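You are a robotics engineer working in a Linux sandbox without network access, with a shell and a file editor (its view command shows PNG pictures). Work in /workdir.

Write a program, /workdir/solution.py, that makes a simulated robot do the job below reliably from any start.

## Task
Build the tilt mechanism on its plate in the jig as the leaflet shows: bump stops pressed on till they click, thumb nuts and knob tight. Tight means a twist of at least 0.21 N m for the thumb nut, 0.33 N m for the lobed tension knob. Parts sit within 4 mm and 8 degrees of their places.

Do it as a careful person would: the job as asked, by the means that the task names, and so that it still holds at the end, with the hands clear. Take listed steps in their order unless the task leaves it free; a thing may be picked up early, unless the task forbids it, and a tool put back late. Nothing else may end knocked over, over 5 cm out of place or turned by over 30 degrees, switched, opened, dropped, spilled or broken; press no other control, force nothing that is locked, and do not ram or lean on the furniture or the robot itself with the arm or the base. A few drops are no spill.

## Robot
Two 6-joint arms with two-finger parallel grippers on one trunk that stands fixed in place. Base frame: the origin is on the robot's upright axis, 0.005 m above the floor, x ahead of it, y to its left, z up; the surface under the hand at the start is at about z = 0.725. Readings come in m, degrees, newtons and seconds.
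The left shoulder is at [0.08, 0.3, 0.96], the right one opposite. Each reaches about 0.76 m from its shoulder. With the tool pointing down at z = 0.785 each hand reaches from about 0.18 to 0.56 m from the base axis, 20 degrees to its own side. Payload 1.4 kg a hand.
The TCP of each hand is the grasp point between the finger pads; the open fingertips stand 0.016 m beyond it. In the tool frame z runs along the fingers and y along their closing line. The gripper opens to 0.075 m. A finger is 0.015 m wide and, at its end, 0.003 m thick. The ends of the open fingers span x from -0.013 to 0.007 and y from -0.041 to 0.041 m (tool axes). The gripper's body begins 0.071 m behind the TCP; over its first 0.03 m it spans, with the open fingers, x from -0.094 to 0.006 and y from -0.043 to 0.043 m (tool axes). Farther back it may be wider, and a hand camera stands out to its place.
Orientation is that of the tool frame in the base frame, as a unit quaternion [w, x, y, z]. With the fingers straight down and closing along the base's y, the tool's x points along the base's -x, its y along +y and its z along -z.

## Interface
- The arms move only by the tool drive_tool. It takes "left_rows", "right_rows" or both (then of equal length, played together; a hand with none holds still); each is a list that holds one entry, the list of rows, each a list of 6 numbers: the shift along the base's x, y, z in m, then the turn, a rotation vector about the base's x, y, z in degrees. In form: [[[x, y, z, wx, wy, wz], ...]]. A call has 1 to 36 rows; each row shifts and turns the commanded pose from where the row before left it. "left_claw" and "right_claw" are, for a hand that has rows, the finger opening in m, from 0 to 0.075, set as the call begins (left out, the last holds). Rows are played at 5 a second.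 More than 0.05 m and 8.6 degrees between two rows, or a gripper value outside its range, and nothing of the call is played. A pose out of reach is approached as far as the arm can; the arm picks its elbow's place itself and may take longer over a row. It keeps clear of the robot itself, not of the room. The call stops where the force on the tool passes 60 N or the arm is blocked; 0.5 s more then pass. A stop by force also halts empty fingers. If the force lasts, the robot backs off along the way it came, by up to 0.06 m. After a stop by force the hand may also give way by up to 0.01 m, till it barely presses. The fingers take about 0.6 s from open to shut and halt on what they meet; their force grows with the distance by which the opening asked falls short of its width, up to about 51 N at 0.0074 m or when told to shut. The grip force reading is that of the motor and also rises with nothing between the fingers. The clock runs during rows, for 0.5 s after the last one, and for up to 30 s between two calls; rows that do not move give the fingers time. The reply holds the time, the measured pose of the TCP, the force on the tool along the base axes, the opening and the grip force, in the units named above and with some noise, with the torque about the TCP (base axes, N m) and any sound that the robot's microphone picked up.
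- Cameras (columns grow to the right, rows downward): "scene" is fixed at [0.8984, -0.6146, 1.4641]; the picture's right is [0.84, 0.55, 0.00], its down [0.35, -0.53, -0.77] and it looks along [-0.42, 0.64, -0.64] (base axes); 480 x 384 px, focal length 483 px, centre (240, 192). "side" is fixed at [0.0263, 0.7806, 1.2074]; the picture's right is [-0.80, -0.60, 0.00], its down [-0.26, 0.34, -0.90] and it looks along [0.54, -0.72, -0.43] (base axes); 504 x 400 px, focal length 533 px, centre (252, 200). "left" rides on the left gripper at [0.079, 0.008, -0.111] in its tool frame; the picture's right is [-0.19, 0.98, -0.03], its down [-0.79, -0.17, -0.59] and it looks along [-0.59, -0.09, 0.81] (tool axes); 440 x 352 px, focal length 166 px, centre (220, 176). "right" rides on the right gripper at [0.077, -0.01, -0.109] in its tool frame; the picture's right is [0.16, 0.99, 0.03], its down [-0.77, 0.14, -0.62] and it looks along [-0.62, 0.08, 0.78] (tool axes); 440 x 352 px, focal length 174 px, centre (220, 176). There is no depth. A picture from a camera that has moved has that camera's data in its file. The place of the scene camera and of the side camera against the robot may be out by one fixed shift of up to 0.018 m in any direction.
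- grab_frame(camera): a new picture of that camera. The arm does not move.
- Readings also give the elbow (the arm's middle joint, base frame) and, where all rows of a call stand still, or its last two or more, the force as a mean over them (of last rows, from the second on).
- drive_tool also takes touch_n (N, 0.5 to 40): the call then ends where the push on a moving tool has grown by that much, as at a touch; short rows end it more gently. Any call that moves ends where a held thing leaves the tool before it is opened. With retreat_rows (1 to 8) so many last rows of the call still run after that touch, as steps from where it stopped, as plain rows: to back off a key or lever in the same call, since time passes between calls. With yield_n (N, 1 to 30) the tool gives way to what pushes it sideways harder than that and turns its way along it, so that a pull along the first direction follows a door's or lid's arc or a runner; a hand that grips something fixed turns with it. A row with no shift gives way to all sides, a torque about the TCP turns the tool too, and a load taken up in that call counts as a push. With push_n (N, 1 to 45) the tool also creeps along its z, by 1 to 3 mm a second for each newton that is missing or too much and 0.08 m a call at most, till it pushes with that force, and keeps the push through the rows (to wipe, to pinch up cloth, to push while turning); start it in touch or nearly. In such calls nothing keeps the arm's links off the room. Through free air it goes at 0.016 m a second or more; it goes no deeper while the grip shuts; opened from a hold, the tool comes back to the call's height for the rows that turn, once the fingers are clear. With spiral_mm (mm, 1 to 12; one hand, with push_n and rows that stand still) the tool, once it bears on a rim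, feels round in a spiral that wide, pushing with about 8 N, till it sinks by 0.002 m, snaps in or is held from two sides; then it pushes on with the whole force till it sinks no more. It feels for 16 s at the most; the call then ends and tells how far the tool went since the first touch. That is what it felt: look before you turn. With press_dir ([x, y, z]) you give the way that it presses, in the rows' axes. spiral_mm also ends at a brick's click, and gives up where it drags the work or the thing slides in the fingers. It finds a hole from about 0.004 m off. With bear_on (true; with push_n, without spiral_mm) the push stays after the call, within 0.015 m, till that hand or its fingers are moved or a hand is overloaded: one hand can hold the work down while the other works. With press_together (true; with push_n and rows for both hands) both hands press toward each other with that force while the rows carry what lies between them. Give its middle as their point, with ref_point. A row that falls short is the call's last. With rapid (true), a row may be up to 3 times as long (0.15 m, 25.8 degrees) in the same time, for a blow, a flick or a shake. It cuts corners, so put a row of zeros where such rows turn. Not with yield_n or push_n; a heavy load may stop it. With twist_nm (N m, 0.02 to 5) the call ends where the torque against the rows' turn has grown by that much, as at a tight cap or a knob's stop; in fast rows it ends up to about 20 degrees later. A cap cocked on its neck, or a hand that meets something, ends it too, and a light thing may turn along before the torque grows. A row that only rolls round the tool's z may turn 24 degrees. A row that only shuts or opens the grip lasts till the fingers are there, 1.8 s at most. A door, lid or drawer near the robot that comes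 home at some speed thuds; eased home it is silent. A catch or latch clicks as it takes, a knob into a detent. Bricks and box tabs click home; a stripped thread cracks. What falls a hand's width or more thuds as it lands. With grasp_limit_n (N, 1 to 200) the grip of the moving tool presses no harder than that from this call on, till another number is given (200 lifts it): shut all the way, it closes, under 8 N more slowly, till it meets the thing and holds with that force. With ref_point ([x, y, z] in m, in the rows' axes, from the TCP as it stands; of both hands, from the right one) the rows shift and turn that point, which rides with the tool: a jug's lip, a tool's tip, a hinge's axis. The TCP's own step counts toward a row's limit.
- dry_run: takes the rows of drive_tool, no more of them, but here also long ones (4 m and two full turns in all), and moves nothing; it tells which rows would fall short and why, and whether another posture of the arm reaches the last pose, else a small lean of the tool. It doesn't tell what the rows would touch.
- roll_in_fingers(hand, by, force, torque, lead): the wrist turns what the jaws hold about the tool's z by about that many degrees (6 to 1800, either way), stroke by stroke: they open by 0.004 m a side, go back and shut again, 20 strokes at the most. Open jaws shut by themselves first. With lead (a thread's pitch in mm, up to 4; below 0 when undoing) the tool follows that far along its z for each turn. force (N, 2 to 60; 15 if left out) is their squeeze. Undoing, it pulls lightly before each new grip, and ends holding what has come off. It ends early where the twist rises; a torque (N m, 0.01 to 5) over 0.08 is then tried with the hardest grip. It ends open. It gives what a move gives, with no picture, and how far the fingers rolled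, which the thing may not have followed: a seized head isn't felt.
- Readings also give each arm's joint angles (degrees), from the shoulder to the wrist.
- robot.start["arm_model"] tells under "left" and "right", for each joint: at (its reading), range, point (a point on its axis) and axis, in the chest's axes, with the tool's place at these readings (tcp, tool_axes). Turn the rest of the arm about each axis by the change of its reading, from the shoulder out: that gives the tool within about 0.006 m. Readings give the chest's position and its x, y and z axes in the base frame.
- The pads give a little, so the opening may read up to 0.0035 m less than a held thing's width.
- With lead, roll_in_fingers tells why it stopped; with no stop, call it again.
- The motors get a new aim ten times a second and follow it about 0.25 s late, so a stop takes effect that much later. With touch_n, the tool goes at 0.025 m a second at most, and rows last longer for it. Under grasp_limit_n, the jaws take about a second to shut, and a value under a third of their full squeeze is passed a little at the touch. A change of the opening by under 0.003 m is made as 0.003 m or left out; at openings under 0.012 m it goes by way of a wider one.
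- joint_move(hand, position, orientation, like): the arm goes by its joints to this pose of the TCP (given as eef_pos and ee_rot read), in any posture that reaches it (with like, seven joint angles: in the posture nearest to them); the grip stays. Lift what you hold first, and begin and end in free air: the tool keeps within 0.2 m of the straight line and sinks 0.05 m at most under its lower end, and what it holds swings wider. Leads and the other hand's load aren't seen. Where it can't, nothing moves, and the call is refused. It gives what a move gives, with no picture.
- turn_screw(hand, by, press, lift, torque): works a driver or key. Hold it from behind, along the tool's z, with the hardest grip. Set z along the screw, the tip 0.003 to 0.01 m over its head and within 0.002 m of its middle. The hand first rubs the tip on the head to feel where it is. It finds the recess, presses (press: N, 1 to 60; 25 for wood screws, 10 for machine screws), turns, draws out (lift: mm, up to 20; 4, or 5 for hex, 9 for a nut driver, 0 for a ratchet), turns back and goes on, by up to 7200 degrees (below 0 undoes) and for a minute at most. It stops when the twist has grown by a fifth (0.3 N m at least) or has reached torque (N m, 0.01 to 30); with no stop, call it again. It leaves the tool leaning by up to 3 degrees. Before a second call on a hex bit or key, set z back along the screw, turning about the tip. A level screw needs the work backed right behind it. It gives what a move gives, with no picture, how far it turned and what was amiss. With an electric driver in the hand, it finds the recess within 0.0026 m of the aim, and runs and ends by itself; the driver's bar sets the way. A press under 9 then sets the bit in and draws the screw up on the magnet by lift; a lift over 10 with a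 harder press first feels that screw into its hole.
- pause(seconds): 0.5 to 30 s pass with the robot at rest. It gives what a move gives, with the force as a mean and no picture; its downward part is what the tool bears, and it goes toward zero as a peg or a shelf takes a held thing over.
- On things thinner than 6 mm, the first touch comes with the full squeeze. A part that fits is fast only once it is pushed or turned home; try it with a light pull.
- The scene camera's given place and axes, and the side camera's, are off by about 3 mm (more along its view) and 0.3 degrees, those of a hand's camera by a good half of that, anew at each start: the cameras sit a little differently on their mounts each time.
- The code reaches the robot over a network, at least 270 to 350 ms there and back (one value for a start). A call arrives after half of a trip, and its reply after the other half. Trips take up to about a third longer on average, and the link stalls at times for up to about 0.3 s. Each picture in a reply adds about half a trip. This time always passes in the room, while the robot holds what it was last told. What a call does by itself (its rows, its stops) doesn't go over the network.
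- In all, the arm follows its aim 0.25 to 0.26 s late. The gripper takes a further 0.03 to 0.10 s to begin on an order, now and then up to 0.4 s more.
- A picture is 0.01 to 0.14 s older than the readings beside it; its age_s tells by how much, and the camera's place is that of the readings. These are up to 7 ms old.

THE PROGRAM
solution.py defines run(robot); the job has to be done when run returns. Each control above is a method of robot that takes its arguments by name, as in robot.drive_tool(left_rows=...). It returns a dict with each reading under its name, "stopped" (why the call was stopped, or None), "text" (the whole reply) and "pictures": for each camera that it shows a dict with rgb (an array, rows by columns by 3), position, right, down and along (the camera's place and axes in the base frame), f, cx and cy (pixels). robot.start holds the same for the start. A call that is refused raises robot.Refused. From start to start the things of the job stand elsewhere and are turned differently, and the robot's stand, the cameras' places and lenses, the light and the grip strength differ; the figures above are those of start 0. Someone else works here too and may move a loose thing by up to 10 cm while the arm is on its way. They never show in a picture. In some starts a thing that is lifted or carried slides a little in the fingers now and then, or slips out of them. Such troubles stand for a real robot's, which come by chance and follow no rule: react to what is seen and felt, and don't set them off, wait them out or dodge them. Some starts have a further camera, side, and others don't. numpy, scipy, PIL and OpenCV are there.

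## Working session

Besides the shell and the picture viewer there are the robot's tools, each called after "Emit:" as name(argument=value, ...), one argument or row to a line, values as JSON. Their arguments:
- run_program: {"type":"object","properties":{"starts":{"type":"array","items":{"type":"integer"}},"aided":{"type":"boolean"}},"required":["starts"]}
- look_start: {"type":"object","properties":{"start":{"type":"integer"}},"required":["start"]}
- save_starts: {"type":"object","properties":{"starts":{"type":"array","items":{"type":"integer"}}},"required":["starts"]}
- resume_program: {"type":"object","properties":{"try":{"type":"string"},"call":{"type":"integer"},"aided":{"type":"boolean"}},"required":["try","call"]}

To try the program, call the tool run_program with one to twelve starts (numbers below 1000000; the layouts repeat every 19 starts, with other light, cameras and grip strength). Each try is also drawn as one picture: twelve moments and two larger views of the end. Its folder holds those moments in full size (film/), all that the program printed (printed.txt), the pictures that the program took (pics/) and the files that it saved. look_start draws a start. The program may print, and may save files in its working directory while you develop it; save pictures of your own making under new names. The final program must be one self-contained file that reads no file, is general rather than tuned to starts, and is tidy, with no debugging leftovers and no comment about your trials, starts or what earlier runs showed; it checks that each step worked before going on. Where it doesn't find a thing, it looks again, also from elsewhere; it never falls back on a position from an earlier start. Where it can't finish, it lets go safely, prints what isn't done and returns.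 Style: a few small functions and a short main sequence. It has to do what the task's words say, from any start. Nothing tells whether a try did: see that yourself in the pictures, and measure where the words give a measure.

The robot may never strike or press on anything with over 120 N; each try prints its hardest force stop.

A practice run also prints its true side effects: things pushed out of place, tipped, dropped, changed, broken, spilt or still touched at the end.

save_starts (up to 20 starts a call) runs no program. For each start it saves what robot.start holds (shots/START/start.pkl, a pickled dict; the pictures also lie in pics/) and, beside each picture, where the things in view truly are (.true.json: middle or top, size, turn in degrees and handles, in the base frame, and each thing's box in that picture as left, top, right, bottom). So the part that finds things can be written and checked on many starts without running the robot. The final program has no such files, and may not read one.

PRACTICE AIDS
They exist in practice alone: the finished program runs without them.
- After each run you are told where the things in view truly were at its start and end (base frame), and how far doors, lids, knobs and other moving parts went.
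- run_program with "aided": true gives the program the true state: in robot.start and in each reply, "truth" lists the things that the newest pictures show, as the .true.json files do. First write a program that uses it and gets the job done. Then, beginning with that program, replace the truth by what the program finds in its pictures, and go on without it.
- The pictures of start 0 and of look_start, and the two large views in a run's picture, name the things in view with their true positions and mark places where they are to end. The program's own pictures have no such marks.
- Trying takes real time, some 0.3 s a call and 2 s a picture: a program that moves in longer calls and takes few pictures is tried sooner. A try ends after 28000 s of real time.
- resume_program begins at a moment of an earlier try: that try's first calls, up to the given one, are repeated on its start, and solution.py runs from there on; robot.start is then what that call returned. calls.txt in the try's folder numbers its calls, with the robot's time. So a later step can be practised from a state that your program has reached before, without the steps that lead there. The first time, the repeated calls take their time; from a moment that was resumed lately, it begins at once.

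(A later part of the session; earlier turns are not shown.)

```bash
cd /workdir; cat src/k_fit.py src/l_job.py
```

```text
from j_work import *
# ---------------------------------------------------------------- fitting

PECKS = plan_points(np.arange(-4, 4.1, 0.5), np.arange(-4, 4.1, 0.5), 0).reshape(-1, 3)
# The mean of so many readings of the twist has to pass the torque by so much, as the joints' friction shows in them.
TWIST_MARGINS = {1: 0.25, 3: 0.12, 8: 0.06}


def offset_from(hand, goal):
    return place_of(hand.pose @ hand.hold - goal)


def is_down(hand, goal, height):
    """Whether the part is still held, in line with its goal and less than this height over it."""
    offset = offset_from(hand, goal)
    return hand.gap > 3 and norm(offset[:2]) < 4.5 and offset[2] < height


def pecks(bench, hand, seat, goal):
    """Press the held part on the rim of its seat again and again, each time where the way in is most likely to be."""
    odds = 1 / (2 + np.sum(PECKS ** 2, 1)) ** 2
    bench.travel(hand, raised(goal @ inv(hand.hold), seat.rim + 12))
    for attempt in range(12):
        if attempt % 3 == 0 or hand.gap < 3:
            feel_hold(bench, hand)
        tool = shift(PECKS[odds.argmax()]) @ goal @ inv(hand.hold)
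        hand.home_in(raised(tool, seat.rim + 4))
        hand.land(raised(tool, seat.rim - 1.5))
        odds *= 1 - 0.8 * np.exp(-np.sum((PECKS - offset_from(hand, goal))[:, :2] ** 2, 1) / 1.2)
        hand.press(min(seat.force, 6), radius=(0, 3, 5)[attempt % 3])
        yield tool
        hand.go(raised(tool, seat.rim + 9), speed=50)
        bench.belief.doubt_jig(0.25)
    raise Failed(f"the {hand.part.kind.name} does not go on")


def lower(hand, goal, tool, height):
    """Bring the held part down in stages to this height over its goal, rubbing it off any shoulder that it catches on."""
    for _ in range(6):
        stage = max(offset_from(hand, goal)[2] - 20, height)
        hand.land(raised(tool, stage), speed=30)
        if offset_from(hand, goal)[2] > stage + 6.5:
            hand.go(raised(tool, offset_from(hand, goal)[2] - 1), speed=50)
            hand.press(LIGHT, radius=4)
        elif stage == height:
            return


def push_down(hand, seat, goal, tool):
    """Lower a part that is over its rim and press it home; tells whether it got there."""
    lower(hand, goal, tool, -1.5)
    hand.press(seat.force)
    return is_down(hand, goal, min(seat.rim / 2.5, 5))


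def swing_cover(bench, hand, seat):
    """Swing the cover round the long stud till its other holes find their studs; returns the tool's pose for its seat."""
    lower(hand, seat.pose, seat.pose @ inv(hand.hold), 20)
    feel_hold(bench, hand)
    for angle in (0, 0.6, -0.6, 0, 1.2, -1.2, 1.8, -1.8):
        tool = shift([*LONG_STUD, 0]) @ turn(Z, angle) @ inv(shift([*LONG_STUD, 0])) @ seat.pose @ inv(hand.hold)
        hand.land(raised(tool, 18), speed=30)
        hand.land(raised(tool, 10))
        hand.press(seat.force)
        if is_down(hand, seat.pose, 9):
            return tool
    raise Failed("the cover does not find its studs")


def slide_on(bench, hand, seat, goal):
    """Get the held part over the rim of its seat and down to its goal."""
    for tool in pecks(bench, hand, seat, goal):
        if seat.force > 6 and not is_down(hand, goal, seat.rim - 2.5):
            hand.press(seat.force)
        if not is_down(hand, goal, seat.rim - 2.5):
            continue
        if seat.kind is COVER:
            tool = swing_cover(bench, hand, seat)
        if push_down(hand, seat, goal, tool):
            return


def press_till_click(hand, forces):
    for force in forces:
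        if "snap" not in hand.heard:
            hand.press(force, shake=force < 25)
    return "snap" in hand.heard


def click_home(bench, hand, part, seat):
    """Press a bump stop that stands on its peg with the shut fingertips till it clicks."""
    top = poke(hand, bench.ground(part), carry(seat.pose, seat.kind.size * Z))
    for _ in range(3):
        bench.travel(hand, raised(top, 25), gap=0)
        bench.look(hand)
        hand.home_in(raised(top, 4))
        hand.go(raised(top, -3), speed=10)
        clicked = press_till_click(hand, (35, 45, 53))
        hand.go(raised(top, HOVER), speed=60)
        if clicked:
            return
    raise Failed("the bump stop does not click")


def arc_path(hand, tools):
    return paced(np.array([hand.aim] + [hand.belief.reading(hand.side, tool) for tool in tools]), 60)


def start_thread(bench, hand, seat, tools):
    """Set the held nut or knob on its stud and turn it till it holds against a light pull."""
    goal = seat.pose @ turn(Z, heading_of((tools[0] @ hand.hold)[:3, 0]))
    for tool in pecks(bench, hand, seat, goal):
        arc = tools @ inv(tools[0]) @ raised(tool, offset_from(hand, goal)[2] - 1)
        path = arc_path(hand, arc)
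        hand.follow(path, hand.bearing(path, 3))
        hand.land(arc[-1])
        low = offset_from(hand, goal)[2]
        hand.land(raised(arc[-1], 11), speed=25)
        if is_down(hand, goal, low + 4):
            hand.go(raised(arc[-1], 1.5), speed=30)
            hand.part.pose, hand.part = hand.pose @ hand.hold, None
            return
        hand.follow(arc_path(hand, raised(arc[::-1], 11)))


def feels_tight(hand, tools, torque):
    """Turn on in small steps; tells whether the twist stays clearly over this torque."""
    twists = []
    for tool in tools:
        hand.go(tool)
        twists.append(hand.read("ft_torque")[2])
        if any(sum(twists[-count:]) > count * (torque + margin) for count, margin in TWIST_MARGINS.items()):
            return True
    return False


def tighten(bench, hand, seat, tools):
    """Turn a nut or knob down its thread, stroke by stroke; once it resists, try with a new grip whether it is tight."""
    torque, resists = TORQUES[seat.kind], False
    for _ in range(1200 // len(tools)):
        way_back = tools[likeness_of(tools, hand.pose).argmax()::-1]
        hand.glide([hand.aim] * 3 + arc_path(hand, way_back), gap=seat.kind.size[0] + 11)
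        bench.look(hand)
        if norm(place_of(hand.pose - tools[0])) > 2:
            hand.home_in(tools[0], 2)
        hand.go(rest=3, gap=0)
        if hand.gap < seat.kind.size[0] / 2:
            break
        if resists and feels_tight(hand, tools[1:9], torque):
            return
        through = hand.follow(arc_path(hand, tools[8 * resists:]), twist_nm=torque + 0.04)
        resists = not through or hand.read("ft_torque")[2] > torque
    let_go(hand, seat.kind.size[0])
    raise Failed(f"the {seat.kind.name} does not get tight")


def insert(bench, way, seat):
    """Put the held part on its seat and make it fast."""
    hand, part = way.hand, way.hand.part
    hand.heard = ""
    if part.kind in TORQUES:
        tools = stroke(hand, bench.ground(part), seat)
        start_thread(bench, hand, seat, tools)
        tighten(bench, hand, seat, tools)
    else:
        slide_on(bench, hand, seat, way.goal)
    fast = part.kind is not STOP or press_till_click(hand, (15, 22))
    let_go(hand, way.width)
    if not fast:
        click_home(bench, hand, part, seat)
    part.fitted, part.pose = True, way.goal
    bench.look(hand)
from k_fit import *
# ---------------------------------------------------------------- the job

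WORK_PLACE = np.array([398., 0, 0])


def move_part(bench, part, seat=None):
    """Make one move with a part, toward its seat or just to where it can stand; tells whether there was one to try."""
    part.failures = [grasp for grasp in bench.failures if norm(place_of(grasp) - part.middle) < 40]
    rest = bench.ground(part)
    way, last = plan(bench.hands, rest, part, seat)
    rake = raking_way(bench.hands, rest, part) if seat and way.cost + 2 * len(part.failures) > 10 else Way()
    way = cheapest([way, rake])
    if not way.hand:
        return False
    part.moves += 1
    try:
        if way is rake:
            rake_in(bench, way, part)
        elif last and seat:
            take(bench, way, part)
            insert(bench, way, seat)
        else:
            take(bench, way, part)
            set_aside(bench, way)
    except Failed:
        bench.failures.append(way.grasp)
        if way.hand.part:
            put_back(bench, way)
        elif part in bench.parts and len(part.failures) % 3 == 2:
            bench.lose(part, part)
    return True


def in_lane(part):
    """Whether a part lies on the table between the jig and the robot."""
    return part.middle[0] < -120 and abs(part.middle[1]) < 500


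def clear_lane(bench):
    """Lift onto the jig what lies in its way, then stand up what would roll when it is pulled."""
    for _ in range(40):
        while bench.stale or bench.surveys < 2 and bench.missing(*EASIEST_FIRST):
            bench.survey()
        parts = [part for part in bench.loose() if part.moves < 6 and (in_lane(part) or part.kind.round and part.lying)]
        if not any(move_part(bench, part) for part in sorted(parts, key=lambda part: part.lying)):
            return


def draw_jig_near(bench):
    """Pull the jig to where the hands can work upright on it, and ease it off what it may have pushed along."""
    clear_lane(bench)
    pushing = bench.missing(*EASIEST_FIRST) > 0 or any(map(in_lane, bench.parts))
    slide_jig(bench, [WORK_PLACE - 26 * X] * pushing + [WORK_PLACE])


def neighbours(bench, part, distance):
    """The other loose parts that come this close to a part, as seen from above, and are worth another move."""
    def outline(part):
        return carry(part.pose, part.kind.shape.points)[:, :2]
    return [other for other in bench.loose()
            if other is not part and other.moves < 6 and norm(outline(other)[:, None] - outline(part), axis=-1).min() < distance]


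def make_room(bench, part):
    """Move a neighbour of a part that can't be taken; failing that, nudge the part with the jig and look anew."""
    if not any(move_part(bench, other) for other in neighbours(bench, part, 45)):
        bench.ghosts.append(part)
        slide_jig(bench, [WORK_PLACE + 28 * unit(part.middle * [3, 1, 0]), WORK_PLACE])


def fit(bench, seat):
    """Get a part onto its seat, in as many moves as it takes."""
    last_survey = bench.surveys + 5
    for _ in range(16):
        if bench.stale and bench.surveys < last_survey:
            bench.survey()
        parts = sorted((part for part in bench.loose() if part.kind is seat.kind), key=lambda part: norm(part.middle - place_of(seat.pose)))
        in_way = [part for part in neighbours(bench, Part(seat.kind, seat.pose), 8) if part not in parts]
        if not parts:
            bench.stale = True
        elif not any(move_part(bench, part) for part in in_way) and not any(move_part(bench, part, seat) for part in parts):
            make_room(bench, parts[0])
        if any(part.fitted for part in parts):
            return
    raise Failed(f"a {seat.kind.name} could not be fitted")


def assemble(bench):
    draw_jig_near(bench)
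    for seat in SEATS:
        fit(bench, seat)


def return_jig(bench):
    """Push the jig back to where it lay, stopping a little short of the leaflet."""
    if bench.home is not None:
        slide_jig(bench, [(bench.home[0, 3] - 18, bench.home[1, 3], turn_of(bench.home)[2])])


def run(robot):
    bench = Bench(robot)
    for step in (assemble, return_jig, Bench.clear_hands):
        try:
            step(bench)
        except (Failed, robot.Refused) as reason:
            print(f"Not done: {reason}.")
    for seat in SEATS[sum(part.fitted for part in bench.parts):]:
        print(f"Not fitted: a {seat.kind.name}.")
```

```bash
cd /workdir; cat src/j_work.py src/i_bench.py
```

```text
from i_bench import *
# ---------------------------------------------------------------- taking and putting down

STUD_HANDLE = Kind("long stud", MIRROR, 0, Shape([drum(8, 0, 99)]), [(None, 62 * Z, 8)], SPINS, [SPINS[:1]])


def feel_hold(bench, hand, lifted=True):
    """Look how the part sits in the fingers; it can slide between the pads: sideways, or once lifted downward."""
    if hand.gap < 3:
        raise Failed(f"the {hand.part.kind.name} has slipped out")
    view, tool, kind = bench.look(hand).without([LONG_STUD_SOLID]), hand.pose, hand.part.kind
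    slide = -tool[2, :3] if lifted else np.cross(tool[2, :3], Y) * 0.6
    starts = tool @ shift(np.outer(np.r_[0, -5:9], slide)) @ hand.hold
    scores = edge_scores(kind.shape, starts, np.zeros((1, 3)), [view])[:, 0]
    start = starts[scores.argmax() * (scores.max() > max(scores[0] + 0.15, 0.3))]
    steps = np.r_[np.diag([0.4, 0.2, 0.3, 0.5, 1.5, 0.5]), [np.r_[1.5 * slide, 0, 0, 0]]]
    pad = tool @ shift(PAD)
    spread = step_between(start, np.array([pad @ nudge(step) @ inv(pad) @ start for step in steps]))
    hand.hold = inv(tool) @ fit_shape(kind.shape, start, [view], spread.T @ spread)[0]


def find_under(bench, hand, part):
    """Look for a part under the hand, where it is thought to lie; returns the view."""
    before, view = copy(part), bench.look(hand)
    part.score, part.pose = locate(part, view)
    if part.score < min(part.kind.sure_score / 2, 0.3):
        bench.lose(part, before)
        raise Failed(f"the {part.kind.name} is not where it was")
    if norm(part.middle - before.middle) > 6 or norm(turn_of(part.pose @ inv(before.pose))) > 9:
        raise Failed(f"the {part.kind.name} lies otherwise than thought")
    return view


def take(bench, way, part):
    """Find a part under the hand, take it the planned way and lift it a little."""
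    hand, kind, before = way.hand, part.kind, copy(part)
    gap = opening(hand, bench.ground(part), way.grasp, way.width)
    bench.travel(hand, raised(way.grasp, HOVER), gap)
    view = find_under(bench, hand, part)
    grasp = shift((part.middle - before.middle) * [1, 1, 0]) @ way.grasp
    hand.move(raised(grasp, 25), raised(grasp, 6))
    part.pose = kind.nearest_twin(settle(kind, part.pose, [view, bench.look(hand)])[1], before.pose)
    hand.home_in(shift((part.middle - before.middle) * [1, 1, 0]) @ way.grasp, 1.2)
    hand.go(rest=4, gap=0)
    if not (-9.5 if kind is STOP else -5.5) < hand.gap - way.width < 2.5:
        hand.go(rest=2, gap=gap)
        raise Failed(f"the {kind.name} is not between the fingers")
    hand.part, hand.hold = part, centred(inv(hand.pose) @ part.pose, way.hold, kind)
    feel_hold(bench, hand, lifted=False)
    hand.droop_doubt = 2
    hand.move(raised(hand.pose, 25), speed=50)


def centred(hold, planned, kind):
    """The hold once the pads have drawn the part to their middle and squared it up."""
    pad = carry(inv(planned), PAD)
    line = hold[:3, :3] @ planned[1, :3]
    if kind.round and abs(planned[1, 2]) < 0.5:
        line = unit(Y - hold[1, 2] * hold[:3, 2])
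    square = turn(np.degrees(np.cross(line * np.sign(line[1]), Y)))
    at = carry(hold, pad)
    return shift(at * [1, 0, 1]) @ square @ shift(-at) @ hold


def let_go(hand, width):
    """Ease off, open the fingers and rise from the part."""
    if hand.part:
        hand.part.pose, hand.part = hand.pose @ hand.hold, None
    tool = hand.pose
    hand.go(raised(tool, -1), speed=40)
    hand.go(rest=2, gap=width + 8)
    hand.droop_doubt = 2
    hand.land(raised(tool, 25), speed=40)
    hand.go(raised(tool, HOVER), gap=width + 24)


def set_aside(bench, way):
    """Put the held part down on its spot."""
    hand, part = way.hand, way.hand.part
    bench.travel(hand, raised(way.goal @ inv(hand.hold), 15))
    feel_hold(bench, hand)
    tool = way.goal @ inv(hand.hold)
    hand.home_in(raised(tool, 4), 2)
    hand.go(raised(tool, -2.5), speed=15)
    let_go(hand, way.width)
    rests = np.array([part.kind.nearest_twin(rest, part.pose) for rest in part.rests])
    part.pose = rests[likeness_of(rests, part.pose).argmax()]
    part.score, part.pose = locate(part, bench.look(hand))


def put_back(bench, way):
    """Free the hand of a part that could not be fitted; one that has slipped out is to be looked for."""
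    hand = way.hand
    if hand.gap > 3 and bench.cross(hand, raised(way.grasp, 15), exact=True):
        hand.go(raised(way.grasp, -1), speed=15)
    else:
        bench.lose(hand.part)
    let_go(hand, way.width)


def rake_in(bench, way, part):
    """Lay the shut fingers on a part that is too far off to grip, and draw it nearer."""
    hand, before = way.hand, part.middle
    bench.travel(hand, raised(way.grasp, 30), gap=0)
    find_under(bench, hand, part)
    start, end = shift((part.middle - before) * [1, 1, 0]) @ np.array([way.grasp, way.goal])
    hand.home_in(raised(start, 10), 3)
    hand.land(raised(start, -5))
    path = hand.path([start, end], 25)
    hand.follow(path, hand.bearing(path, LIGHT))
    hand.move(raised(end, 60))
    bench.lose(part)


def drag_jig(bench, way, target, turning):
    """Lead the hand that holds the jig on, in short stages, till the jig is at this pose in the base frame."""
    hand, belief = way.hand, bench.belief
    for _ in range(9):
        step, before = step_between(np.eye(4), belief.to_jig(target)), hand.pose
        if norm(step[:3]) < 5:
            break
        lead = place_of(belief.tool(hand.side, hand.aim) - before) + step[:3] * min(50 / norm(step[:3]), 1)
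        hand.go(stepped(way.grasp, np.r_[lead[:2], 0, 0, 0, np.clip(1.5 * step[5], -turning, turning)]), speed=30, rest=2)
        belief.mean[[0, 1, 3]] += step_between(belief.to_base(before), belief.to_base(hand.pose))[[0, 1, 5]]
        belief.doubt_jig(5)
        bench.look(hand)
    hand.go(way.grasp, speed=60)


def slide_jig(bench, places):
    """Take the jig by its cover or long stud and slide it to each x, y and heading; only the cover can turn it."""
    belief = bench.belief
    targets = np.array([shift([x, y, belief.mean[2]]) @ turn(Z, heading) for x, y, heading in places])
    covers = [part for part in bench.parts if part.kind is COVER and part.fitted]
    ways = all_picks(bench.hands, bench.ground(*covers), covers[0] if covers else Part(STUD_HANDLE, shift([*LONG_STUD, 0])))
    ends = belief.to_jig(np.r_[targets, shift(45 * X) @ targets])
    way = cheapest(way._replace(cost=way.cost + strain(way.hand, ends @ way.grasp).clip(0, 99).sum()) for way in ways)
    if not way.hand:
        raise Failed("the jig can't be reached")
    bench.travel(way.hand, raised(way.grasp, 50), way.width + 24)
    bench.look(way.hand)
    way.hand.home_in(way.grasp, 1.5)
    way.hand.go(rest=3, gap=0)
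    for target in targets:
        drag_jig(bench, way, target, 13 * len(covers))
    let_go(way.hand, way.width + 16)
    belief.doubt_jig(3)
    bench.look(way.hand)
    bench.stale, bench.failures = True, []
from h_find import *
# ---------------------------------------------------------------- moving about the bench

# Tool poses for a look round: x and y in the base frame, heading, lean and roll, for the left hand.
STATIONS = [(320, 300, 0, -15, 0), (360, 460, 30, 15, 100), (560, 420, 15, 30, 100), (640, 420, 10, 40, 100),
            (520, 420, 15, 15, 100), (520, 300, 0, 0, 100), (520, 140, -20, 15, 70), (600, 260, -5, 30, 0),
            (600, 100, -20, 30, -100), (480, 100, -25, 0, -100), (280, 140, -35, -15, -70), (320, 180, -25, -15, -35),
            (360, 220, -15, -15, -35)]
PARKING = (270, 430, 30, 0, 0)
BEAM = block((0, 178), (-700, 700), (0, 865))
TABLE_EDGE, WIDE_OPEN, HOVER = 190, 99, 40


class Bench:
    """The hands and the parts as far as they are known; ghosts are parts that turned out not to be there."""

    def __init__(self, robot):
        self.belief, self.parts, self.ghosts, self.failures, self.surveys, self.stale = Belief(), [], [], [], 0, True
        self.hands = [Hand(robot, self.belief, side) for side in ("left", "right")]
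        self.robot, self.home = robot, None
        self.find_jig(robot.start)

    def find_jig(self, reply):
        """Take the jig's rough place from the scene camera."""
        scene = reply["pictures"]["scene"]
        found = self.belief.to_base(search_jig(View(scene, self.belief.to_jig(camera_pose(scene))), 200))
        self.belief.mean[:4] = np.r_[place_of(found), turn_of(found)[2]]
        self.belief.doubt_jig(15)

    def ground(self, *without):
        beam = carry(self.belief.to_jig(np.eye(4)), BEAM / self.belief.size)
        return Ground([beam] + solids_of(part for part in self.parts if part not in without))

    def station(self, hand, x, y, heading, lean, roll, height=135):
        sign = 1 if hand.side == "left" else -1
        pose = tool_pose([x, sign * y, self.belief.mean[2] + height], sign * heading, lean) @ turn(Z, sign * roll)
        return self.belief.to_jig(pose)

    def park(self, hand):
        if not hand.parked:
            self.cross(hand, self.station(hand, *PARKING, height=190))
        hand.parked = True

    def clear_hands(self):
        for hand in self.hands:
            self.park(hand)

    def travel(self, hand, goal, gap=None, exact=True):
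        """Cross over to a goal, with the other hand out of the way."""
        self.park(self.hands[hand is self.hands[0]])
        hand.parked = False
        if not self.cross(hand, goal, gap, exact) and exact:
            raise Failed(f"the {hand.side} hand did not get through")

    def cross(self, hand, goal, gap=None, exact=False):
        """Go up as far as needed, across, and down to the goal; tells whether the hand got through."""
        gaps = np.unique(np.linspace(hand.gap, hand.gap if gap is None else min(gap, 80), 3).round())
        points = np.concatenate(sum(map(hand.points, gaps), []))[::2]
        if hand.part:
            points = np.r_[points, carry(hand.hold, hand.part.kind.shape.points)]
        low = line(hand.side, hand.aim, self.belief.reading(hand.side, goal))
        lifts = 12 - self.ground(hand.part).headroom(np.array([self.belief.tool(hand.side, aim) for aim in low]), points, 14)
        steps_apart = np.abs(np.arange(len(low)) - np.arange(len(low))[:, None])
        high = raised(low, np.max(lifts - 5 * np.maximum(steps_apart - 2, 0), 1).clip(0))
        up, down = (paced(np.array(ends), 150) * int(norm(ends[0] - ends[1]) > 2) for ends in ((low[0], high[0]), (high[-1], low[-1])))
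        if up and gap is not None and not hand.follow(up):
            return False
        path = up * (gap is None) + paced(high, 200) + down
        return hand.glide(path[:-1] + [low[-1]], gap) if exact else hand.follow(path, gap=gap)

    def look(self, hand):
        if hand.part:
            hand.part.pose = hand.pose @ hand.hold
        return hand.look(solids_of(part for part in self.parts if part.fitted or part is hand.part))

    def look_round(self, hand):
        """Pictures from all of a hand's stations, which lie a little differently each time."""
        views, change = [], np.array([-12, -10, 0, 0, 0, 8]) * (self.surveys % 3)
        for station in STATIONS:
            self.travel(hand, self.station(hand, *(np.r_[station, 135] + change)), WIDE_OPEN, exact=False)
            views.append(self.look(hand))
        if hand.white is None:
            table = plan_points(np.arange(-230, -150, 10.), np.arange(-400, 400, 10.), TABLE).reshape(-1, 3)
            hand.white = np.median(np.concatenate([
                sample(view.rgb, view.project(table))[view.shows(view.project(table)) & (view.depth(table) > 30)] for view in views]), 0)
        return views

    def survey(self):
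        """Look the whole bench over with both hands, and find the loose parts anew."""
        for _ in range(3):
            self.belief.doubt_jig(8)
            views = [view for hand in sorted(self.hands, key=lambda hand: hand.parked) for view in self.look_round(hand)]
            if np.mean([view.agree for view in views]) > 60:
                break
            self.clear_hands()
            self.find_jig(self.robot.grab_frame(camera="scene"))
        else:
            raise Failed("the jig is not to be found")
        if self.home is None:
            self.home = self.belief.to_base(np.eye(4))
        self.parts = [part for part in self.parts if part.fitted]
        self.search(views)
        self.ghosts, self.surveys, self.stale = [], self.surveys + 1, False

    def lose(self, part, *ghosts):
        self.parts.remove(part)
        self.ghosts, self.stale = self.ghosts + list(ghosts), True

    def loose(self):
        return [part for part in self.parts if not part.fitted]

    def missing(self, *kinds):
        return sum(seat.kind in kinds for seat in SEATS) - sum(part.kind in kinds for part in self.parts)

    def search(self, views):
        """Find what is missing, in front of the leaflet and on the table: first what is plain, then the rest from close by."""
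        cells = plan_points(np.arange(-380, 570, CELL), np.arange(-690, 690, CELL), 0)
        base = carry(self.belief.to_base(np.eye(4)), cells * self.belief.size)
        x, y, _ = np.moveaxis(carry(inv(self.home), base) / self.belief.size, -1, 0)
        search = Search(views, cells, (base[..., 0] > TABLE_EDGE) & (x < np.where(np.abs(y) < 245, 220, 290)) & (np.abs(y) < 530))
        for kind in filter(self.missing, EASIEST_FIRST):
            self.parts += [part for part in self.guesses(search, kind, 0.5) if part.sure][:self.missing(kind)]
        for kind in filter(self.missing, EASIEST_FIRST):
            for part in self.guesses(search, kind, 0.2)[:self.missing(kind) + 3]:
                if self.missing(kind) and (part.sure or self.confirms(part)):
                    self.parts.append(part)

    def guesses(self, search, kind, least):
        return search.find(kind, self.missing(kind), self.parts + [ghost for ghost in self.ghosts if ghost.kind is kind], least)

    def confirms(self, part):
        """Whether a picture from as close as a hand gets shows this part."""
        ground, ways = self.ground(), []
        backs, leans = np.reshape(np.meshgrid([20, 50, 100, 170], [-20, 0, 20, 40]), (2, -1))
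        for hand in self.hands:
            tools = tool_pose(70 * Z - np.outer(backs, X), 0 * leans, leans)
            tools = shift(part.middle) @ turn(Z, heading_of(part.middle - hand.shoulder)) @ tools
            tools = raised(tools, np.maximum(15 - ground.headroom(tools, np.concatenate(hand.points(78)), 14), 0))
            costs = strain(hand, tools) + norm(place_of(tools) - part.middle, axis=1) / 20
            ways.append(Way(costs.min(), hand, tools[costs.argmin()]))
        way = cheapest(ways)
        if way.cost == np.inf:
            return False
        self.travel(way.hand, way.grasp, WIDE_OPEN, exact=False)
        part.score, part.pose = locate(part, self.look(way.hand), 5)
        return part.score > 0.75 * part.kind.sure_score and not any(map(part.overlaps, self.parts))
```

```bash
cd /workdir; cat src/f_hand.py; cat dev/lg dev/cr | head -70
```

```text
from e_parts import *
# ---------------------------------------------------------------- the hands

FADING = list(np.linspace(1, 0, 7))
LIGHT = 2.5
ROSETTE = np.array([np.sin(5 * angle) * np.r_[np.cos(angle), np.sin(angle), 0] for angle in np.arange(1, 30) * np.pi / 30])
MOST_DROOP = np.array([0.5, 3, 2.5, 3, 2.5, 1])


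def finger_solids(outline, gap):
    """A piece of both fingers, from its corners' x and z in the tool's frame and the thickness there."""
    x, z, thickness = np.array(outline, float).T
    finger = np.array([np.c_[x, 0 * x + gap / 2, z], np.c_[x, thickness + gap / 2, z]])
    return [finger, (finger * [1, -1, 1])[::-1]]


def fingers_shown(gap):
    """The fingers' ends as the hand's camera sees them, then their roots."""
    return (finger_solids([(6, -25, 10.3), (-35.6, -25, 10.3), (-6.7, 15, 2.4), (6, 15, 2.4)], gap + 0.7)
            + finger_solids([(6, -70, 32), (-100, -70, 26), (-100, -52, 26), (-40, -22, 10), (6, -22, 10)], gap))


def skin(solid, pitch):
    """Points all over a solid with four corners to a ring."""
    counts = [int(norm(np.diff(solid.reshape(2, 4, 3)[:, [0, 1, 3, 2]].reshape(2, 2, 2, 3), axis=k), axis=-1).max() / pitch) + 2
              for k in range(3)]
    shares = np.stack(np.meshgrid(*[np.linspace(0, 1, count) for count in counts]), -1).reshape(-1, 3)
    a, b, c = shares[((shares == 0) | (shares == 1)).any(1)].T
    return np.einsum("in,jn,ijk->nk", [1 - a, a], [(1 - b) * (1 - c), (1 - b) * c, b * c, b * (1 - c)], solid)


def hand_points(gap, mount):
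    """Points on the fingertips, and on the rest of the gripper and its camera, in the tool's frame."""
    tips = finger_solids([(6, -8, 7.5), (-29, -8, 7.5), (-6.5, 16, 3), (6, 16, 3)], gap)
    rest = (finger_solids([(6, -25, 11), (-45, -25, 11), (-29, -8, 7.5), (6, -8, 7.5)], gap)
            + finger_solids([(6, -62, 24), (-70, -44, 16), (-45, -25, 11), (6, -25, 11)], gap)
            + finger_solids([(-60, -66, 16), (-97, -66, 16), (-97, -54, 16), (-70, -44, 16)], gap)
            + [block((-94, 6), (-44, 44), (-76, -70)), block((0, 75), (-9, 9), (-113, -106)), block((-76, -12), (-32, 32), (-200, -76)),
               carry(mount, block((-12, 12), (-12, 12), (-12, 12)))])
    return np.concatenate([skin(s, 4) for s in tips]), np.concatenate([skin(s, 8 if s[..., 2].min() > -150 else 25) for s in rest])


def tremble(levels):
    """Leads for the joints that swing to and fro from row to row."""
    return np.outer(np.multiply(levels, (-1.0) ** np.arange(len(levels))), STICTION)


class Hand:
    """One arm with its gripper and camera; it takes and gives poses in the jig's frame.

    The aim is the reading that is wanted, the order what the motors are told so that the soft joints get there.
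    """

    def __init__(self, robot, belief, side):
        self.robot, self.belief, self.side = robot, belief, side
        self.reading = None
        self.take(robot.start)
        self.aim = self.order = self.reading
        self.droop, self.droop_doubt, self.heard = np.zeros(6), 1, ""
        self.mount = inv(self.reading) @ camera_pose(robot.start["pictures"][side])
        self.part, self.hold, self.white, self.parked, self.outlines = None, None, None, False, {}

    def take(self, reply):
        before, self.reply = self.reading, reply
        w, x, y, z = self.read("ee_rot")
        self.reading = shift(1000 * self.read("eef_pos"))
        self.reading[:3, :3] = Rotation.from_quat([x, y, z, w]).as_matrix()
        if before is not None:
            self.belief.moved(self.side, joint_angles(self.side, self.reading) - joint_angles(self.side, before))

    def read(self, name):
        return np.array(self.reply[f"{self.side}_{name}"])

    @property
    def pose(self):
        return self.belief.tool(self.side, self.reading)

    @property
    def shoulder(self):
        return place_of(self.belief.to_jig(shift(SHOULDER[self.side])))

    @property
    def gap(self):
        return 1000 * self.read("gripper_width") / self.belief.size

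    def angles(self, poses):
        """The joint angles that reach these poses, near enough for planning."""
        return joint_angles(self.side, self.belief.to_base(poses)) - self.belief.errors(self.side)[1]

    def slack(self, poses):
        """How many degrees the joint that is nearest its limit has left."""
        angles = self.angles(poses)
        return np.minimum(angles - JOINT_LOW, JOINT_HIGH - angles).min(-1)

    def points(self, gap):
        gap = round(gap * self.belief.size)
        if gap not in self.outlines:
            self.outlines[gap] = hand_points(gap, self.mount)
        return [points / self.belief.size for points in self.outlines[gap]]

    def path(self, poses, speed):
        """The aims, row by row, that lead to these poses one after the other."""
        path = [self.aim]
        for pose in poses:
            path += paced(line(self.side, path[-1], self.belief.reading(self.side, pose)), speed)
        return path[1:] or path

    def rows_to(self, angles):
        """Take the order on to these joint angles; returns the rows for that, no finer than the robot takes them."""
        step = step_between(self.order, link_poses(self.side, angles)[-1])
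        pieces = int(max(norm(step[:3]) / 49, norm(step[3:]) / 8.5)) + 1
        move, swing = (step[:3] / pieces).round(1), (step[3:] / pieces).round(2)
        self.order = stepped(self.order, pieces * np.r_[move, swing])
        return [np.r_[move / 1000, swing].tolist()] * pieces

    def follow(self, path, lead=0, gap=None, **options):
        """Play a path of aims, with the joints led on by so much more; tells whether it got through."""
        if gap is not None:
            options[f"{self.side}_claw"] = float(np.clip(gap * self.belief.size / 1000, 0, 0.075))
        angles = joint_angles(self.side, np.array(path))
        self.droop_doubt = min(self.droop_doubt + 0.03 + np.ptp(angles, axis=0).max() / 60, 2)
        self.aim, rows = path[-1], sum(map(self.rows_to, np.clip(angles + self.droop + lead, JOINT_LOW, JOINT_HIGH)), [])
        for first in range(0, len(rows), 36):
            options[f"{self.side}_rows"] = [rows[first:first + 36]]
            self.take(self.robot.drive_tool(**options))
            self.heard += str(self.reply.get("heard") or "")
            if self.reply["stopped"] or "out of reach" in self.reply["text"]:
                self.aim = self.order = self.reading
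                return False
        return True

    def go(self, *poses, speed=200, rest=0, gap=None):
        """Aim at these poses one after the other; the soft arm presses lightly on what holds it back."""
        path = self.path(poses, speed)
        return self.follow(path + path[-1:] * rest, gap=gap)

    def glide(self, path, gap=None):
        """Follow a path through free air, shake the joints loose at its end, and learn how far they droop."""
        through = self.follow(path + path[-1:] * 6, tremble([0] * (len(path) - 1) + FADING), gap)
        gain = self.droop_doubt = self.droop_doubt / (1 + self.droop_doubt)
        miss = joint_angles(self.side, self.aim) - joint_angles(self.side, self.reading)
        self.droop = np.clip(self.droop + gain * miss, -MOST_DROOP, MOST_DROOP)
        return through

    def move(self, *poses, speed=80, gap=None):
        return self.glide(self.path(poses, speed), gap)

    def home_in(self, goal, within=1.0, tries=3):
        """Move to a pose again and again till the arm comes to rest close to it."""
        for _ in range(tries):
            self.move(goal)
            miss = norm(step_between(self.pose, goal) * [1, 1, 0.6, 0.4, 0.4, 0.4])
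            if miss < within:
                break
            self.droop_doubt += miss > 2.5

    def land(self, pose, speed=12):
        """Go slowly toward a pose, trembling so that no joint sticks."""
        path = self.path([pose], speed)
        return self.follow(path + path[-1:] * 3, tremble([0.8] * len(path) + FADING[2::2]))

    def bearing(self, path, forces):
        """The leads for the joints that make the tool press straight down with these forces along a path."""
        return np.reshape(forces, (-1, 1)) * [pressing(self.side, angles) for angles in joint_angles(self.side, np.array(path))]

    def press(self, force, radius=0, shake=1.0):
        """Bear down lightly, rub to and fro over the aim if a radius is given, and press for a moment; the light push stays on."""
        rub = list(shift(radius * ROSETTE) @ self.aim) if radius else []
        ramp = list(np.linspace(LIGHT, force, int(force / 4) + 1))
        forces = [LIGHT] * len(rub) + ramp + [force] * 3 + ramp[::-1]
        path = rub + [self.aim] * (len(forces) - len(rub))
        return self.follow(path, self.bearing(path, forces) + tremble([shake] * (len(path) - 1) + [0]))

    def find_fingers(self, picture, mount):
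        shape = Shape(fingers_shown(self.gap * self.belief.size)[:2])
        shape.sharp[:], shape.length[shape.points[:, 2] < -20] = False, 0
        view = View(picture, scaled(self.belief.seat(self.side, mount), self.belief.size))
        pose, weight, agree = fit_shape(shape, np.eye(4), [view], np.diag([3, 3, 3, .01, .01, .01]) ** 2, (6, 4, 3, 2, 1.5))
        if agree > 0.6:
            self.belief.learn_seat(self.side, mount, place_of(pose), weight[:3, :3] / 4)

    def look(self, clutter):
        """Take a picture and learn from the open fingers in it, and from the jig where the clutter leaves it free."""
        picture = self.robot.grab_frame(camera=self.side)["pictures"][self.side]
        belief, mount = self.belief, inv(self.reading) @ camera_pose(picture)
        if self.gap > 65:
            self.find_fingers(picture, mount)
        pose, slope = belief.expect(self.side, self.reading, mount)
        fingers = [carry(self.pose, solid / belief.size) for solid in fingers_shown(self.gap * belief.size)]
        view = View(picture, pose).without(fingers)
        seen, cover = view.without(clutter), slope @ belief.cover @ slope.T
        weight, view.agree = track_jig(seen, cover + slope[:, :4] @ np.diag([4, 4, 0, 0.3]) @ slope[:, :4].T)
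        miss = view.miss = step_between(pose, seen.pose)
        if view.agree >= 25:
            if miss @ inv(np.eye(6) + weight @ cover) @ weight @ miss > 40:
                belief.doubt_jig(norm(miss[:2]))
            belief.learn(self.side, self.reading, mount, seen.pose, weight)
        view.hand, view.pose = self, self.pose @ belief.seat(self.side, mount)
        return view
#!/bin/bash
# lg run from to : compact log
awk -v a=$2 -v b=$3 '$1>=a && $1<=b' /workdir/runs/$1/log.txt | grep -v -E "> feel_hold|in_lane|checkp${4:+|$4}" | sed -E 's/ +/ /g; s/\[ /[/g; s/-0\. /0 /g; s/([0-9])\. /\1 /g; s/\.\]/]/g; s/ \]/]/g' | cut -c1-${W:-190}
#!/usr/bin/env python3
"cr RUN x,y,z half K n1 n2 ... : crops round a jig point (or 'h' = held part / tool tip), with model marks if M=1"
import sys;sys.path.insert(0,'/workdir/dev')
from data import *
run,p,half,K=sys.argv[1:5];ns=[]
for a in sys.argv[5:]:
    ns+=list(range(int(a.split('-')[0]),int(a.split('-')[-1])+1))
V=load_views('/workdir/runs/'+run,lambda d:d['n'] in ns);ims=[]
for v in V:
    P=carry(v.tool,[0,0,14]) if p=='h' else np.array(eval(p),float)
    marks=[]
    if os.environ.get('M'):
        for n,pose,fit in v.parts: marks.append((BYNAME[n].shape.edges(pose[None],v)[1],(0,255,0) if fit else (0,255,255)))
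        marks.append((JIG_OUTLINE[0],(255,0,255)))
    ims.append(label(crop(v,P,int(half),int(K),marks=marks),'%d %s'%(v.n,v.tag.split('/')[-1])))
mont(ims,'/workdir/tmp/a.png',min(len(ims),max(1,1500//(2*int(half)*int(K)))),1)
```

```bash
cd /workdir; cat src/g_plan.py
```

```text
from f_hand import *
# ---------------------------------------------------------------- choosing how to move a part

PAD = 8 * Z
LEANS, HEADINGS = np.r_[-40:44:4., 44:66:2.], np.arange(-180, 180, 12.)
ATTITUDES = tool_pose(0 * Z, *np.meshgrid(HEADINGS, LEANS)).reshape(-1, 4, 4)
Way = namedtuple("Way", "cost hand grasp width hold goal", defaults=[np.inf] + [None] * 5)
# How far the closing fingers swivel a part, and how far their pads sit off its middle; a set is used if those before give no way.
ROUGHNESS = [[(0, 0)], [(0, -4), (0, 4), (-20, 0), (20, 0)], [(angle, offset) for angle in (0, -20, 20, -38, 38) for offset in (-8, -4, 0, 6)]]


def cheapest(ways):
    return min(ways, key=lambda way: way.cost, default=Way())


def lean_of(tool):
    return 180 - tilt_of(tool)


def grasps(kind, pose):
    """For each grip the tool poses round a part, and the width that they meet."""
    for line, point, width in kind.grips:
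        axis, headings, slant = pose[:3, :3] @ (Z if line is None else line), HEADINGS, np.eye(4)
        if line is None and abs(axis[2]) < 0.99:
            headings = heading_of(axis) + np.array([0, 180])
        elif line is not None:
            headings, slant = heading_of(axis) + np.array([90, -90]), turn(unit(np.cross(axis, Z)), np.degrees(np.arcsin(axis[2].clip(-1, 1))))
        if tilt_of(slant) < 40:
            tools = tool_pose(0 * Z, *np.meshgrid(headings, LEANS)).reshape(-1, 4, 4)
            yield shift(carry(pose, point)) @ slant @ tools @ shift(-PAD), width


def strain(hand, tools):
    """What speaks against these tool poses for the arm; infinite where they or the room above them are out of reach."""
    slack, elbow = np.minimum(hand.slack(tools), hand.slack(raised(tools, 40)) + 2), hand.angles(tools)[..., 2]
    return np.where(slack < 4, np.inf, np.maximum(25 - slack, 0) ** 2 / 200 + np.maximum(65 - elbow, 0) ** 2 / 700)


def clearance(hand, ground, tools, gap):
    """How far the hand could sink from these poses, and a cost for things that stand close by."""
    tips, rest = hand.points(gap)
    room = np.minimum(ground.headroom(tools, tips, 1) - 1.5, ground.headroom(tools, rest, 3) - 2)
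    near = [ground.headroom(tools, points, margin) - np.minimum(room, 0) for points, margin in ((tips, 4), (rest, 9))]
    return room, np.clip(-near[0] / 3, 0, 1.5) + np.clip(-near[1] / 5, 0, 1.5)


def opening(hand, ground, tool, width):
    """The widest useful opening of the fingers for which there is room at this pose."""
    gaps = width + np.array([24, 18, 12, 8])
    rooms, crowds = np.array([clearance(hand, ground, tool, gap) for gap in gaps]).T
    return gaps[np.argmin(crowds + np.maximum(-rooms, 0) + np.arange(4) / 4)]


def picks(hand, ground, kind, pose, offset):
    """The ways in which a hand can take a part; the pads sit off the middle by the offset, or more on a wide part."""
    ways = []
    for tools, width in grasps(kind, pose):
        tools = shift(offset * max(width / 22, 1) * np.cross(tools[:, :3, 1], Z)) @ tools
        costs = strain(hand, tools) + (lean_of(tools) / 40) ** 2
        tools, costs = tools[costs < np.inf], costs[costs < np.inf]
        room, crowd = clearance(hand, ground, tools, width + 10)
        lifts = np.maximum(-room, 0)
        bites = np.abs(tools[:, 2, :3]) @ [6, 0, 8] - lifts
        ways += [Way(cost, hand, tool, width, inv(tool) @ pose)
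                 for cost, tool in zip((costs + crowd + lifts / 5)[bites > 3], raised(tools, lifts)[bites > 3])]
    return ways


def placing(way, ground, goals, costs, bound):
    """The way with the best of these goals for its part; none if it costs over the bound."""
    tools, best = goals @ inv(way.hold), Way(bound)
    costs = way.cost + costs + strain(way.hand, tools) + (lean_of(tools) / 40) ** 2 + np.where(lean_of(tools) > 72, np.inf, 0)
    for some in np.array_split(np.argsort(costs), len(costs) // 60 + 1)[:12]:
        if costs[some[0]] < best.cost:
            rooms, crowds = np.array([clearance(way.hand, ground, tools[some], way.width + more) for more in (0, 8)]).swapaxes(0, 1)
            totals = np.where(rooms.min(0) < -1, np.inf, costs[some] + crowds.mean(0))
            if totals.min() < best.cost:
                best = way._replace(cost=totals.min(), goal=goals[some[totals.argmin()]])
    return best


def best_way(ways, ground, kind, goals_for):
    """The cheapest of these picks together with a placing; goals_for gives the goals and their costs for a hand and hold."""
    best, tried = Way(), set()
    for way in ways:
        likeness = way.hand, way.width, *(way.hold[:3, 2:] if kind.round else way.hold).round(1).ravel()
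        if way.cost < best.cost and likeness not in tried:
            tried.add(likeness)
            goals, costs = goals_for(way.hand, way.hold)
            if len(goals):
                best = cheapest([best, placing(way, ground, goals, costs, best.cost)])
    return best


def stroke(hand, ground, seat):
    """The longest run of poses through which the upright tool can turn a threaded part clockwise, by whole lobes if it has any."""
    _, point, width = seat.kind.grips[0]
    place = carry(seat.pose, point + PAD + 3 * Z)
    tools = tool_pose(place, heading_of(place - hand.shoulder) + np.arange(120, -121, -6), np.zeros(41))
    free = (hand.slack(tools) > 5) & (clearance(hand, ground, tools, width + 12)[1] < 1)
    runs = [run[free[run]] for run in np.split(np.arange(41), np.flatnonzero(~free))]
    run = max(runs, key=len)
    return tools[run if seat.kind.round else run[:(len(run) - 1) // 10 * 10 + 1]]


def poke(hand, ground, place):
    """A nearly upright pose with the shut fingertips on this place, in which a hard push loads the wrist least."""
    tools = shift(place) @ ATTITUDES[lean_of(ATTITUDES) < 5] @ shift(-16.5 * Z)
    loads = np.array([np.abs(pressing(hand.side, angles)[3:]).max() for angles in hand.angles(tools)])
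    room, crowd = clearance(hand, ground, tools, 0)
    return tools[np.argmin(strain(hand, tools) + crowd + np.maximum(-room, 0) + 20 * loads)]


def onto(seat, ground):
    """Goals on a seat.

    The tool had better stand upright, and must do so to turn a thread, which also takes a long stroke.
    The cover tips in the fingers unless they close along its length.
    """
    goals, strokes = seat.pose @ seat.kind.twins, {}
    most_lean = 9 if seat.kind in TORQUES else 42

    def goals_for(hand, hold):
        leans = lean_of(goals @ inv(hold)) / most_lean
        costs = np.where(leans < 1, 8 * leans ** 2, np.inf) + (seat.kind is COVER) * 12 * hold[1, 0] ** 2
        if seat.kind not in TORQUES:
            return goals, costs
        if hand not in strokes:
            strokes[hand] = len(stroke(hand, ground, seat))
        return goals, costs + ((18 / strokes[hand]) ** 4 if strokes[hand] > 9 else np.inf)
    return goals_for


def free_spots(hands, ground, kind):
    """Level places with room for a part, and a cost for the things round them."""
    spots = plan_points(np.arange(-320, 200, 15.), np.arange(-440, 440, 15.), 0).reshape(-1, 3)
    spots[:, 2] = ground.height(spots)
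    radius = int(kind.size[:2].max() / 2)
    free = (ground.height(spots, radius + 14) == ground.height(spots, -radius - 8)) & np.isin(spots[:, 2], (0, TABLE))
    ahead = place_of(hands[0].belief.to_base(shift(spots)))[:, 0]
    by_lever = (np.abs(spots[:, 0] - 110) < 55 + radius) & (np.abs(spots[:, 1] - 56) < 35 + radius)
    spots = spots[free & ~by_lever & (ahead > 250) & (ahead < 560)]
    crowd = sum(np.clip(ground.height(spots, radius + more) - spots[:, 2], 0, 30) / 50 for more in (25, 45))
    return spots, crowd + 3 * (spots[:, 2] < 0)


def ease(hand, ground, places, lean):
    """What speaks against reaching out to these places with the tool at this lean."""
    tools = tool_pose(places + 20 * Z, heading_of(places - hand.shoulder), lean + 0 * places[:, 0])
    return strain(hand, tools) + np.clip(-clearance(hand, ground, tools, 30)[0], 0, 2 + lean / 10)


def aside(kind, spots, spot_costs, outward=None, dead_ends=()):
    """Goals on many of the cheapest spots and a few others.

    The part stands there, or else it lies unlike in the dead ends and with its top against the spot's outward direction.
    """
    some = np.argsort(spot_costs)[np.unique((np.linspace(0, 0.99, 80) ** 2 * len(spots)).astype(int))]
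    lying = outward is not None
    ups = (kind.rests[kind.rests[:, 2, 2] < 0.5] if lying else kind.twins)[:, 2, :3]
    ups = np.unique(carry(kind.twins[:len(SPINS)], ups).reshape(-1, 3).round(4), axis=0)

    def goals_for(hand, hold):
        poses = ATTITUDES @ hold
        off = np.degrees(np.arccos((poses[:, 2, :3] @ ups.T).max(1).clip(-1, 1)))
        off = np.minimum(off, np.abs(tilt_of(poses) - 90)) if lying and kind.round else off
        poses, off = kind.set_down(poses[off < kind.sway]), off[off < kind.sway]
        drops = np.maximum(1 - carry(poses @ inv(hold), np.concatenate(hand.points(20)))[..., 2].min(1), 0)
        poses, costs = raised(poses, drops), 3 * (off / kind.sway) ** 2 + np.where(drops < 1 + 4 * lying, drops / 2, np.inf)
        costs = spot_costs[some, None] + costs + sum(20 * likeness_of(poses, end) for end in dead_ends)
        if lying:
            facing = outward[some] @ poses[:, :3, 2].T
            costs = costs + 8 * (1 - np.abs(facing) if kind.reversible else 1 + facing) + 25 * (tilt_of(poses) > 135)
        return (shift(spots[some])[:, None] @ poses).reshape(-1, 4, 4), costs.ravel()
    return goals_for


def likeness_of(poses, other):
    return np.exp(-np.sum((poses - other)[..., :3, :3] ** 2, (-1, -2)))


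def all_picks(hands, ground, part, roughness=ROUGHNESS[0]):
    """The picks of both hands, the best first; those like one that has failed on this part cost more."""
    ways = []
    for angle, offset in roughness:
        pose = shift(part.middle) @ turn(Z, angle) @ shift(-part.middle) @ part.pose
        for way in sum((picks(hand, ground, part.kind, pose, offset) for hand in hands), []):
            doubt = abs(angle) / 15 + (offset / 4) ** 2 + sum(2.5 * likeness_of(way.grasp, failure) for failure in part.failures)
            ways.append(way._replace(cost=way.cost + doubt))
    return sorted(ways, key=lambda way: way.cost)


def upright_way(hands, rest, part, seat, ways):
    """The best of these picks that ends on the seat, or else where the part stands better; tells also which of the two."""
    direct = best_way(ways, rest, part.kind, onto(seat, rest)) if seat else Way()
    if direct.cost < 6 or part.kind in (COVER, LEVER, PIN) or not ways:
        return direct, True
    spots, costs = free_spots(hands, rest, part.kind)
    at_seat = [best_way(all_picks([hand], rest, Part(part.kind, seat.pose)), rest, part.kind, onto(seat, rest)).cost
               if seat else 0 for hand in hands]
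    onward = np.min([ease(hand, rest, spots, 0) + cost for hand, cost in zip(hands, at_seat)], 0) - min(*at_seat, 99)
    standing = best_way(ways, rest, part.kind, aside(part.kind, spots, costs + onward.clip(0, 12)))
    return (direct, True) if direct.cost < standing.cost + 4 + 2 * part.moves else (standing, False)


def lying_way(hands, rest, part, seat, ways):
    """The best of these picks that lays the part down so that the next move can stand it up."""
    spots, costs = free_spots(hands, rest, part.kind)
    eases = np.array([ease(hand, rest, spots, 48) for hand in hands])
    outward, tried = unit((spots - np.array([hand.shoulder for hand in hands])[eases.argmin(0)]) * [1, 1, 0]), []
    for _ in range(6):
        goals_for = aside(part.kind, spots, costs + 2 * eases.min(0).clip(0, 12), outward, [way.goal for way in tried])
        way = best_way(ways, rest, part.kind, goals_for)
        laid = Part(part.kind, way.goal)
        if not way.hand or upright_way(hands, rest, laid, seat, all_picks(hands, rest, laid))[0].hand:
            return way
        tried.append(way)
    return tried[part.moves % 6]


def raking_way(hands, rest, part):
    """From which pose to which the nearer hand, rolled on its side to reach farthest, can rake in a part that lies far off."""
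    hand = min(hands, key=lambda hand: norm(part.middle - hand.shoulder))
    outward = (part.middle - hand.shoulder) * [1, 1, 0]
    tools = np.array([tool_pose(part.middle + beyond * unit(outward), heading_of(outward) - roll / 6, lean) @ turn(Z, roll)
                      for beyond, lean, roll in product(range(5, -20, -5), range(56, 76, 2), (90, -90))])
    tools = raised(tools, -Ground(part.solids).headroom(tools, hand.points(0)[0], 0))
    for tool in tools[(hand.slack(tools) > 0) & (norm(outward) > 680)]:
        sweep = shift(np.outer(np.arange(0, -91, -15), unit(outward))) @ tool
        if clearance(hand, rest, sweep, 0)[0].min() > 0:
            return Way(0, hand, sweep[0], goal=sweep[-1])
    return Way()


def plan(hands, rest, part, seat=None):
    """The next move of a part toward its seat, and whether it ends there. With no seat, the part is only to be stood up."""
    plans = []
    for roughness in ROUGHNESS:
        ways = all_picks(hands, rest, part, roughness)
        way, last = upright_way(hands, rest, part, seat, ways)
        if not way.hand and not last:
            way = lying_way(hands, rest, part, seat, ways)
        plans.append((way, last))
        if way.cost < 25:
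            break
    return min(plans, key=lambda pair: pair[0].cost)
```

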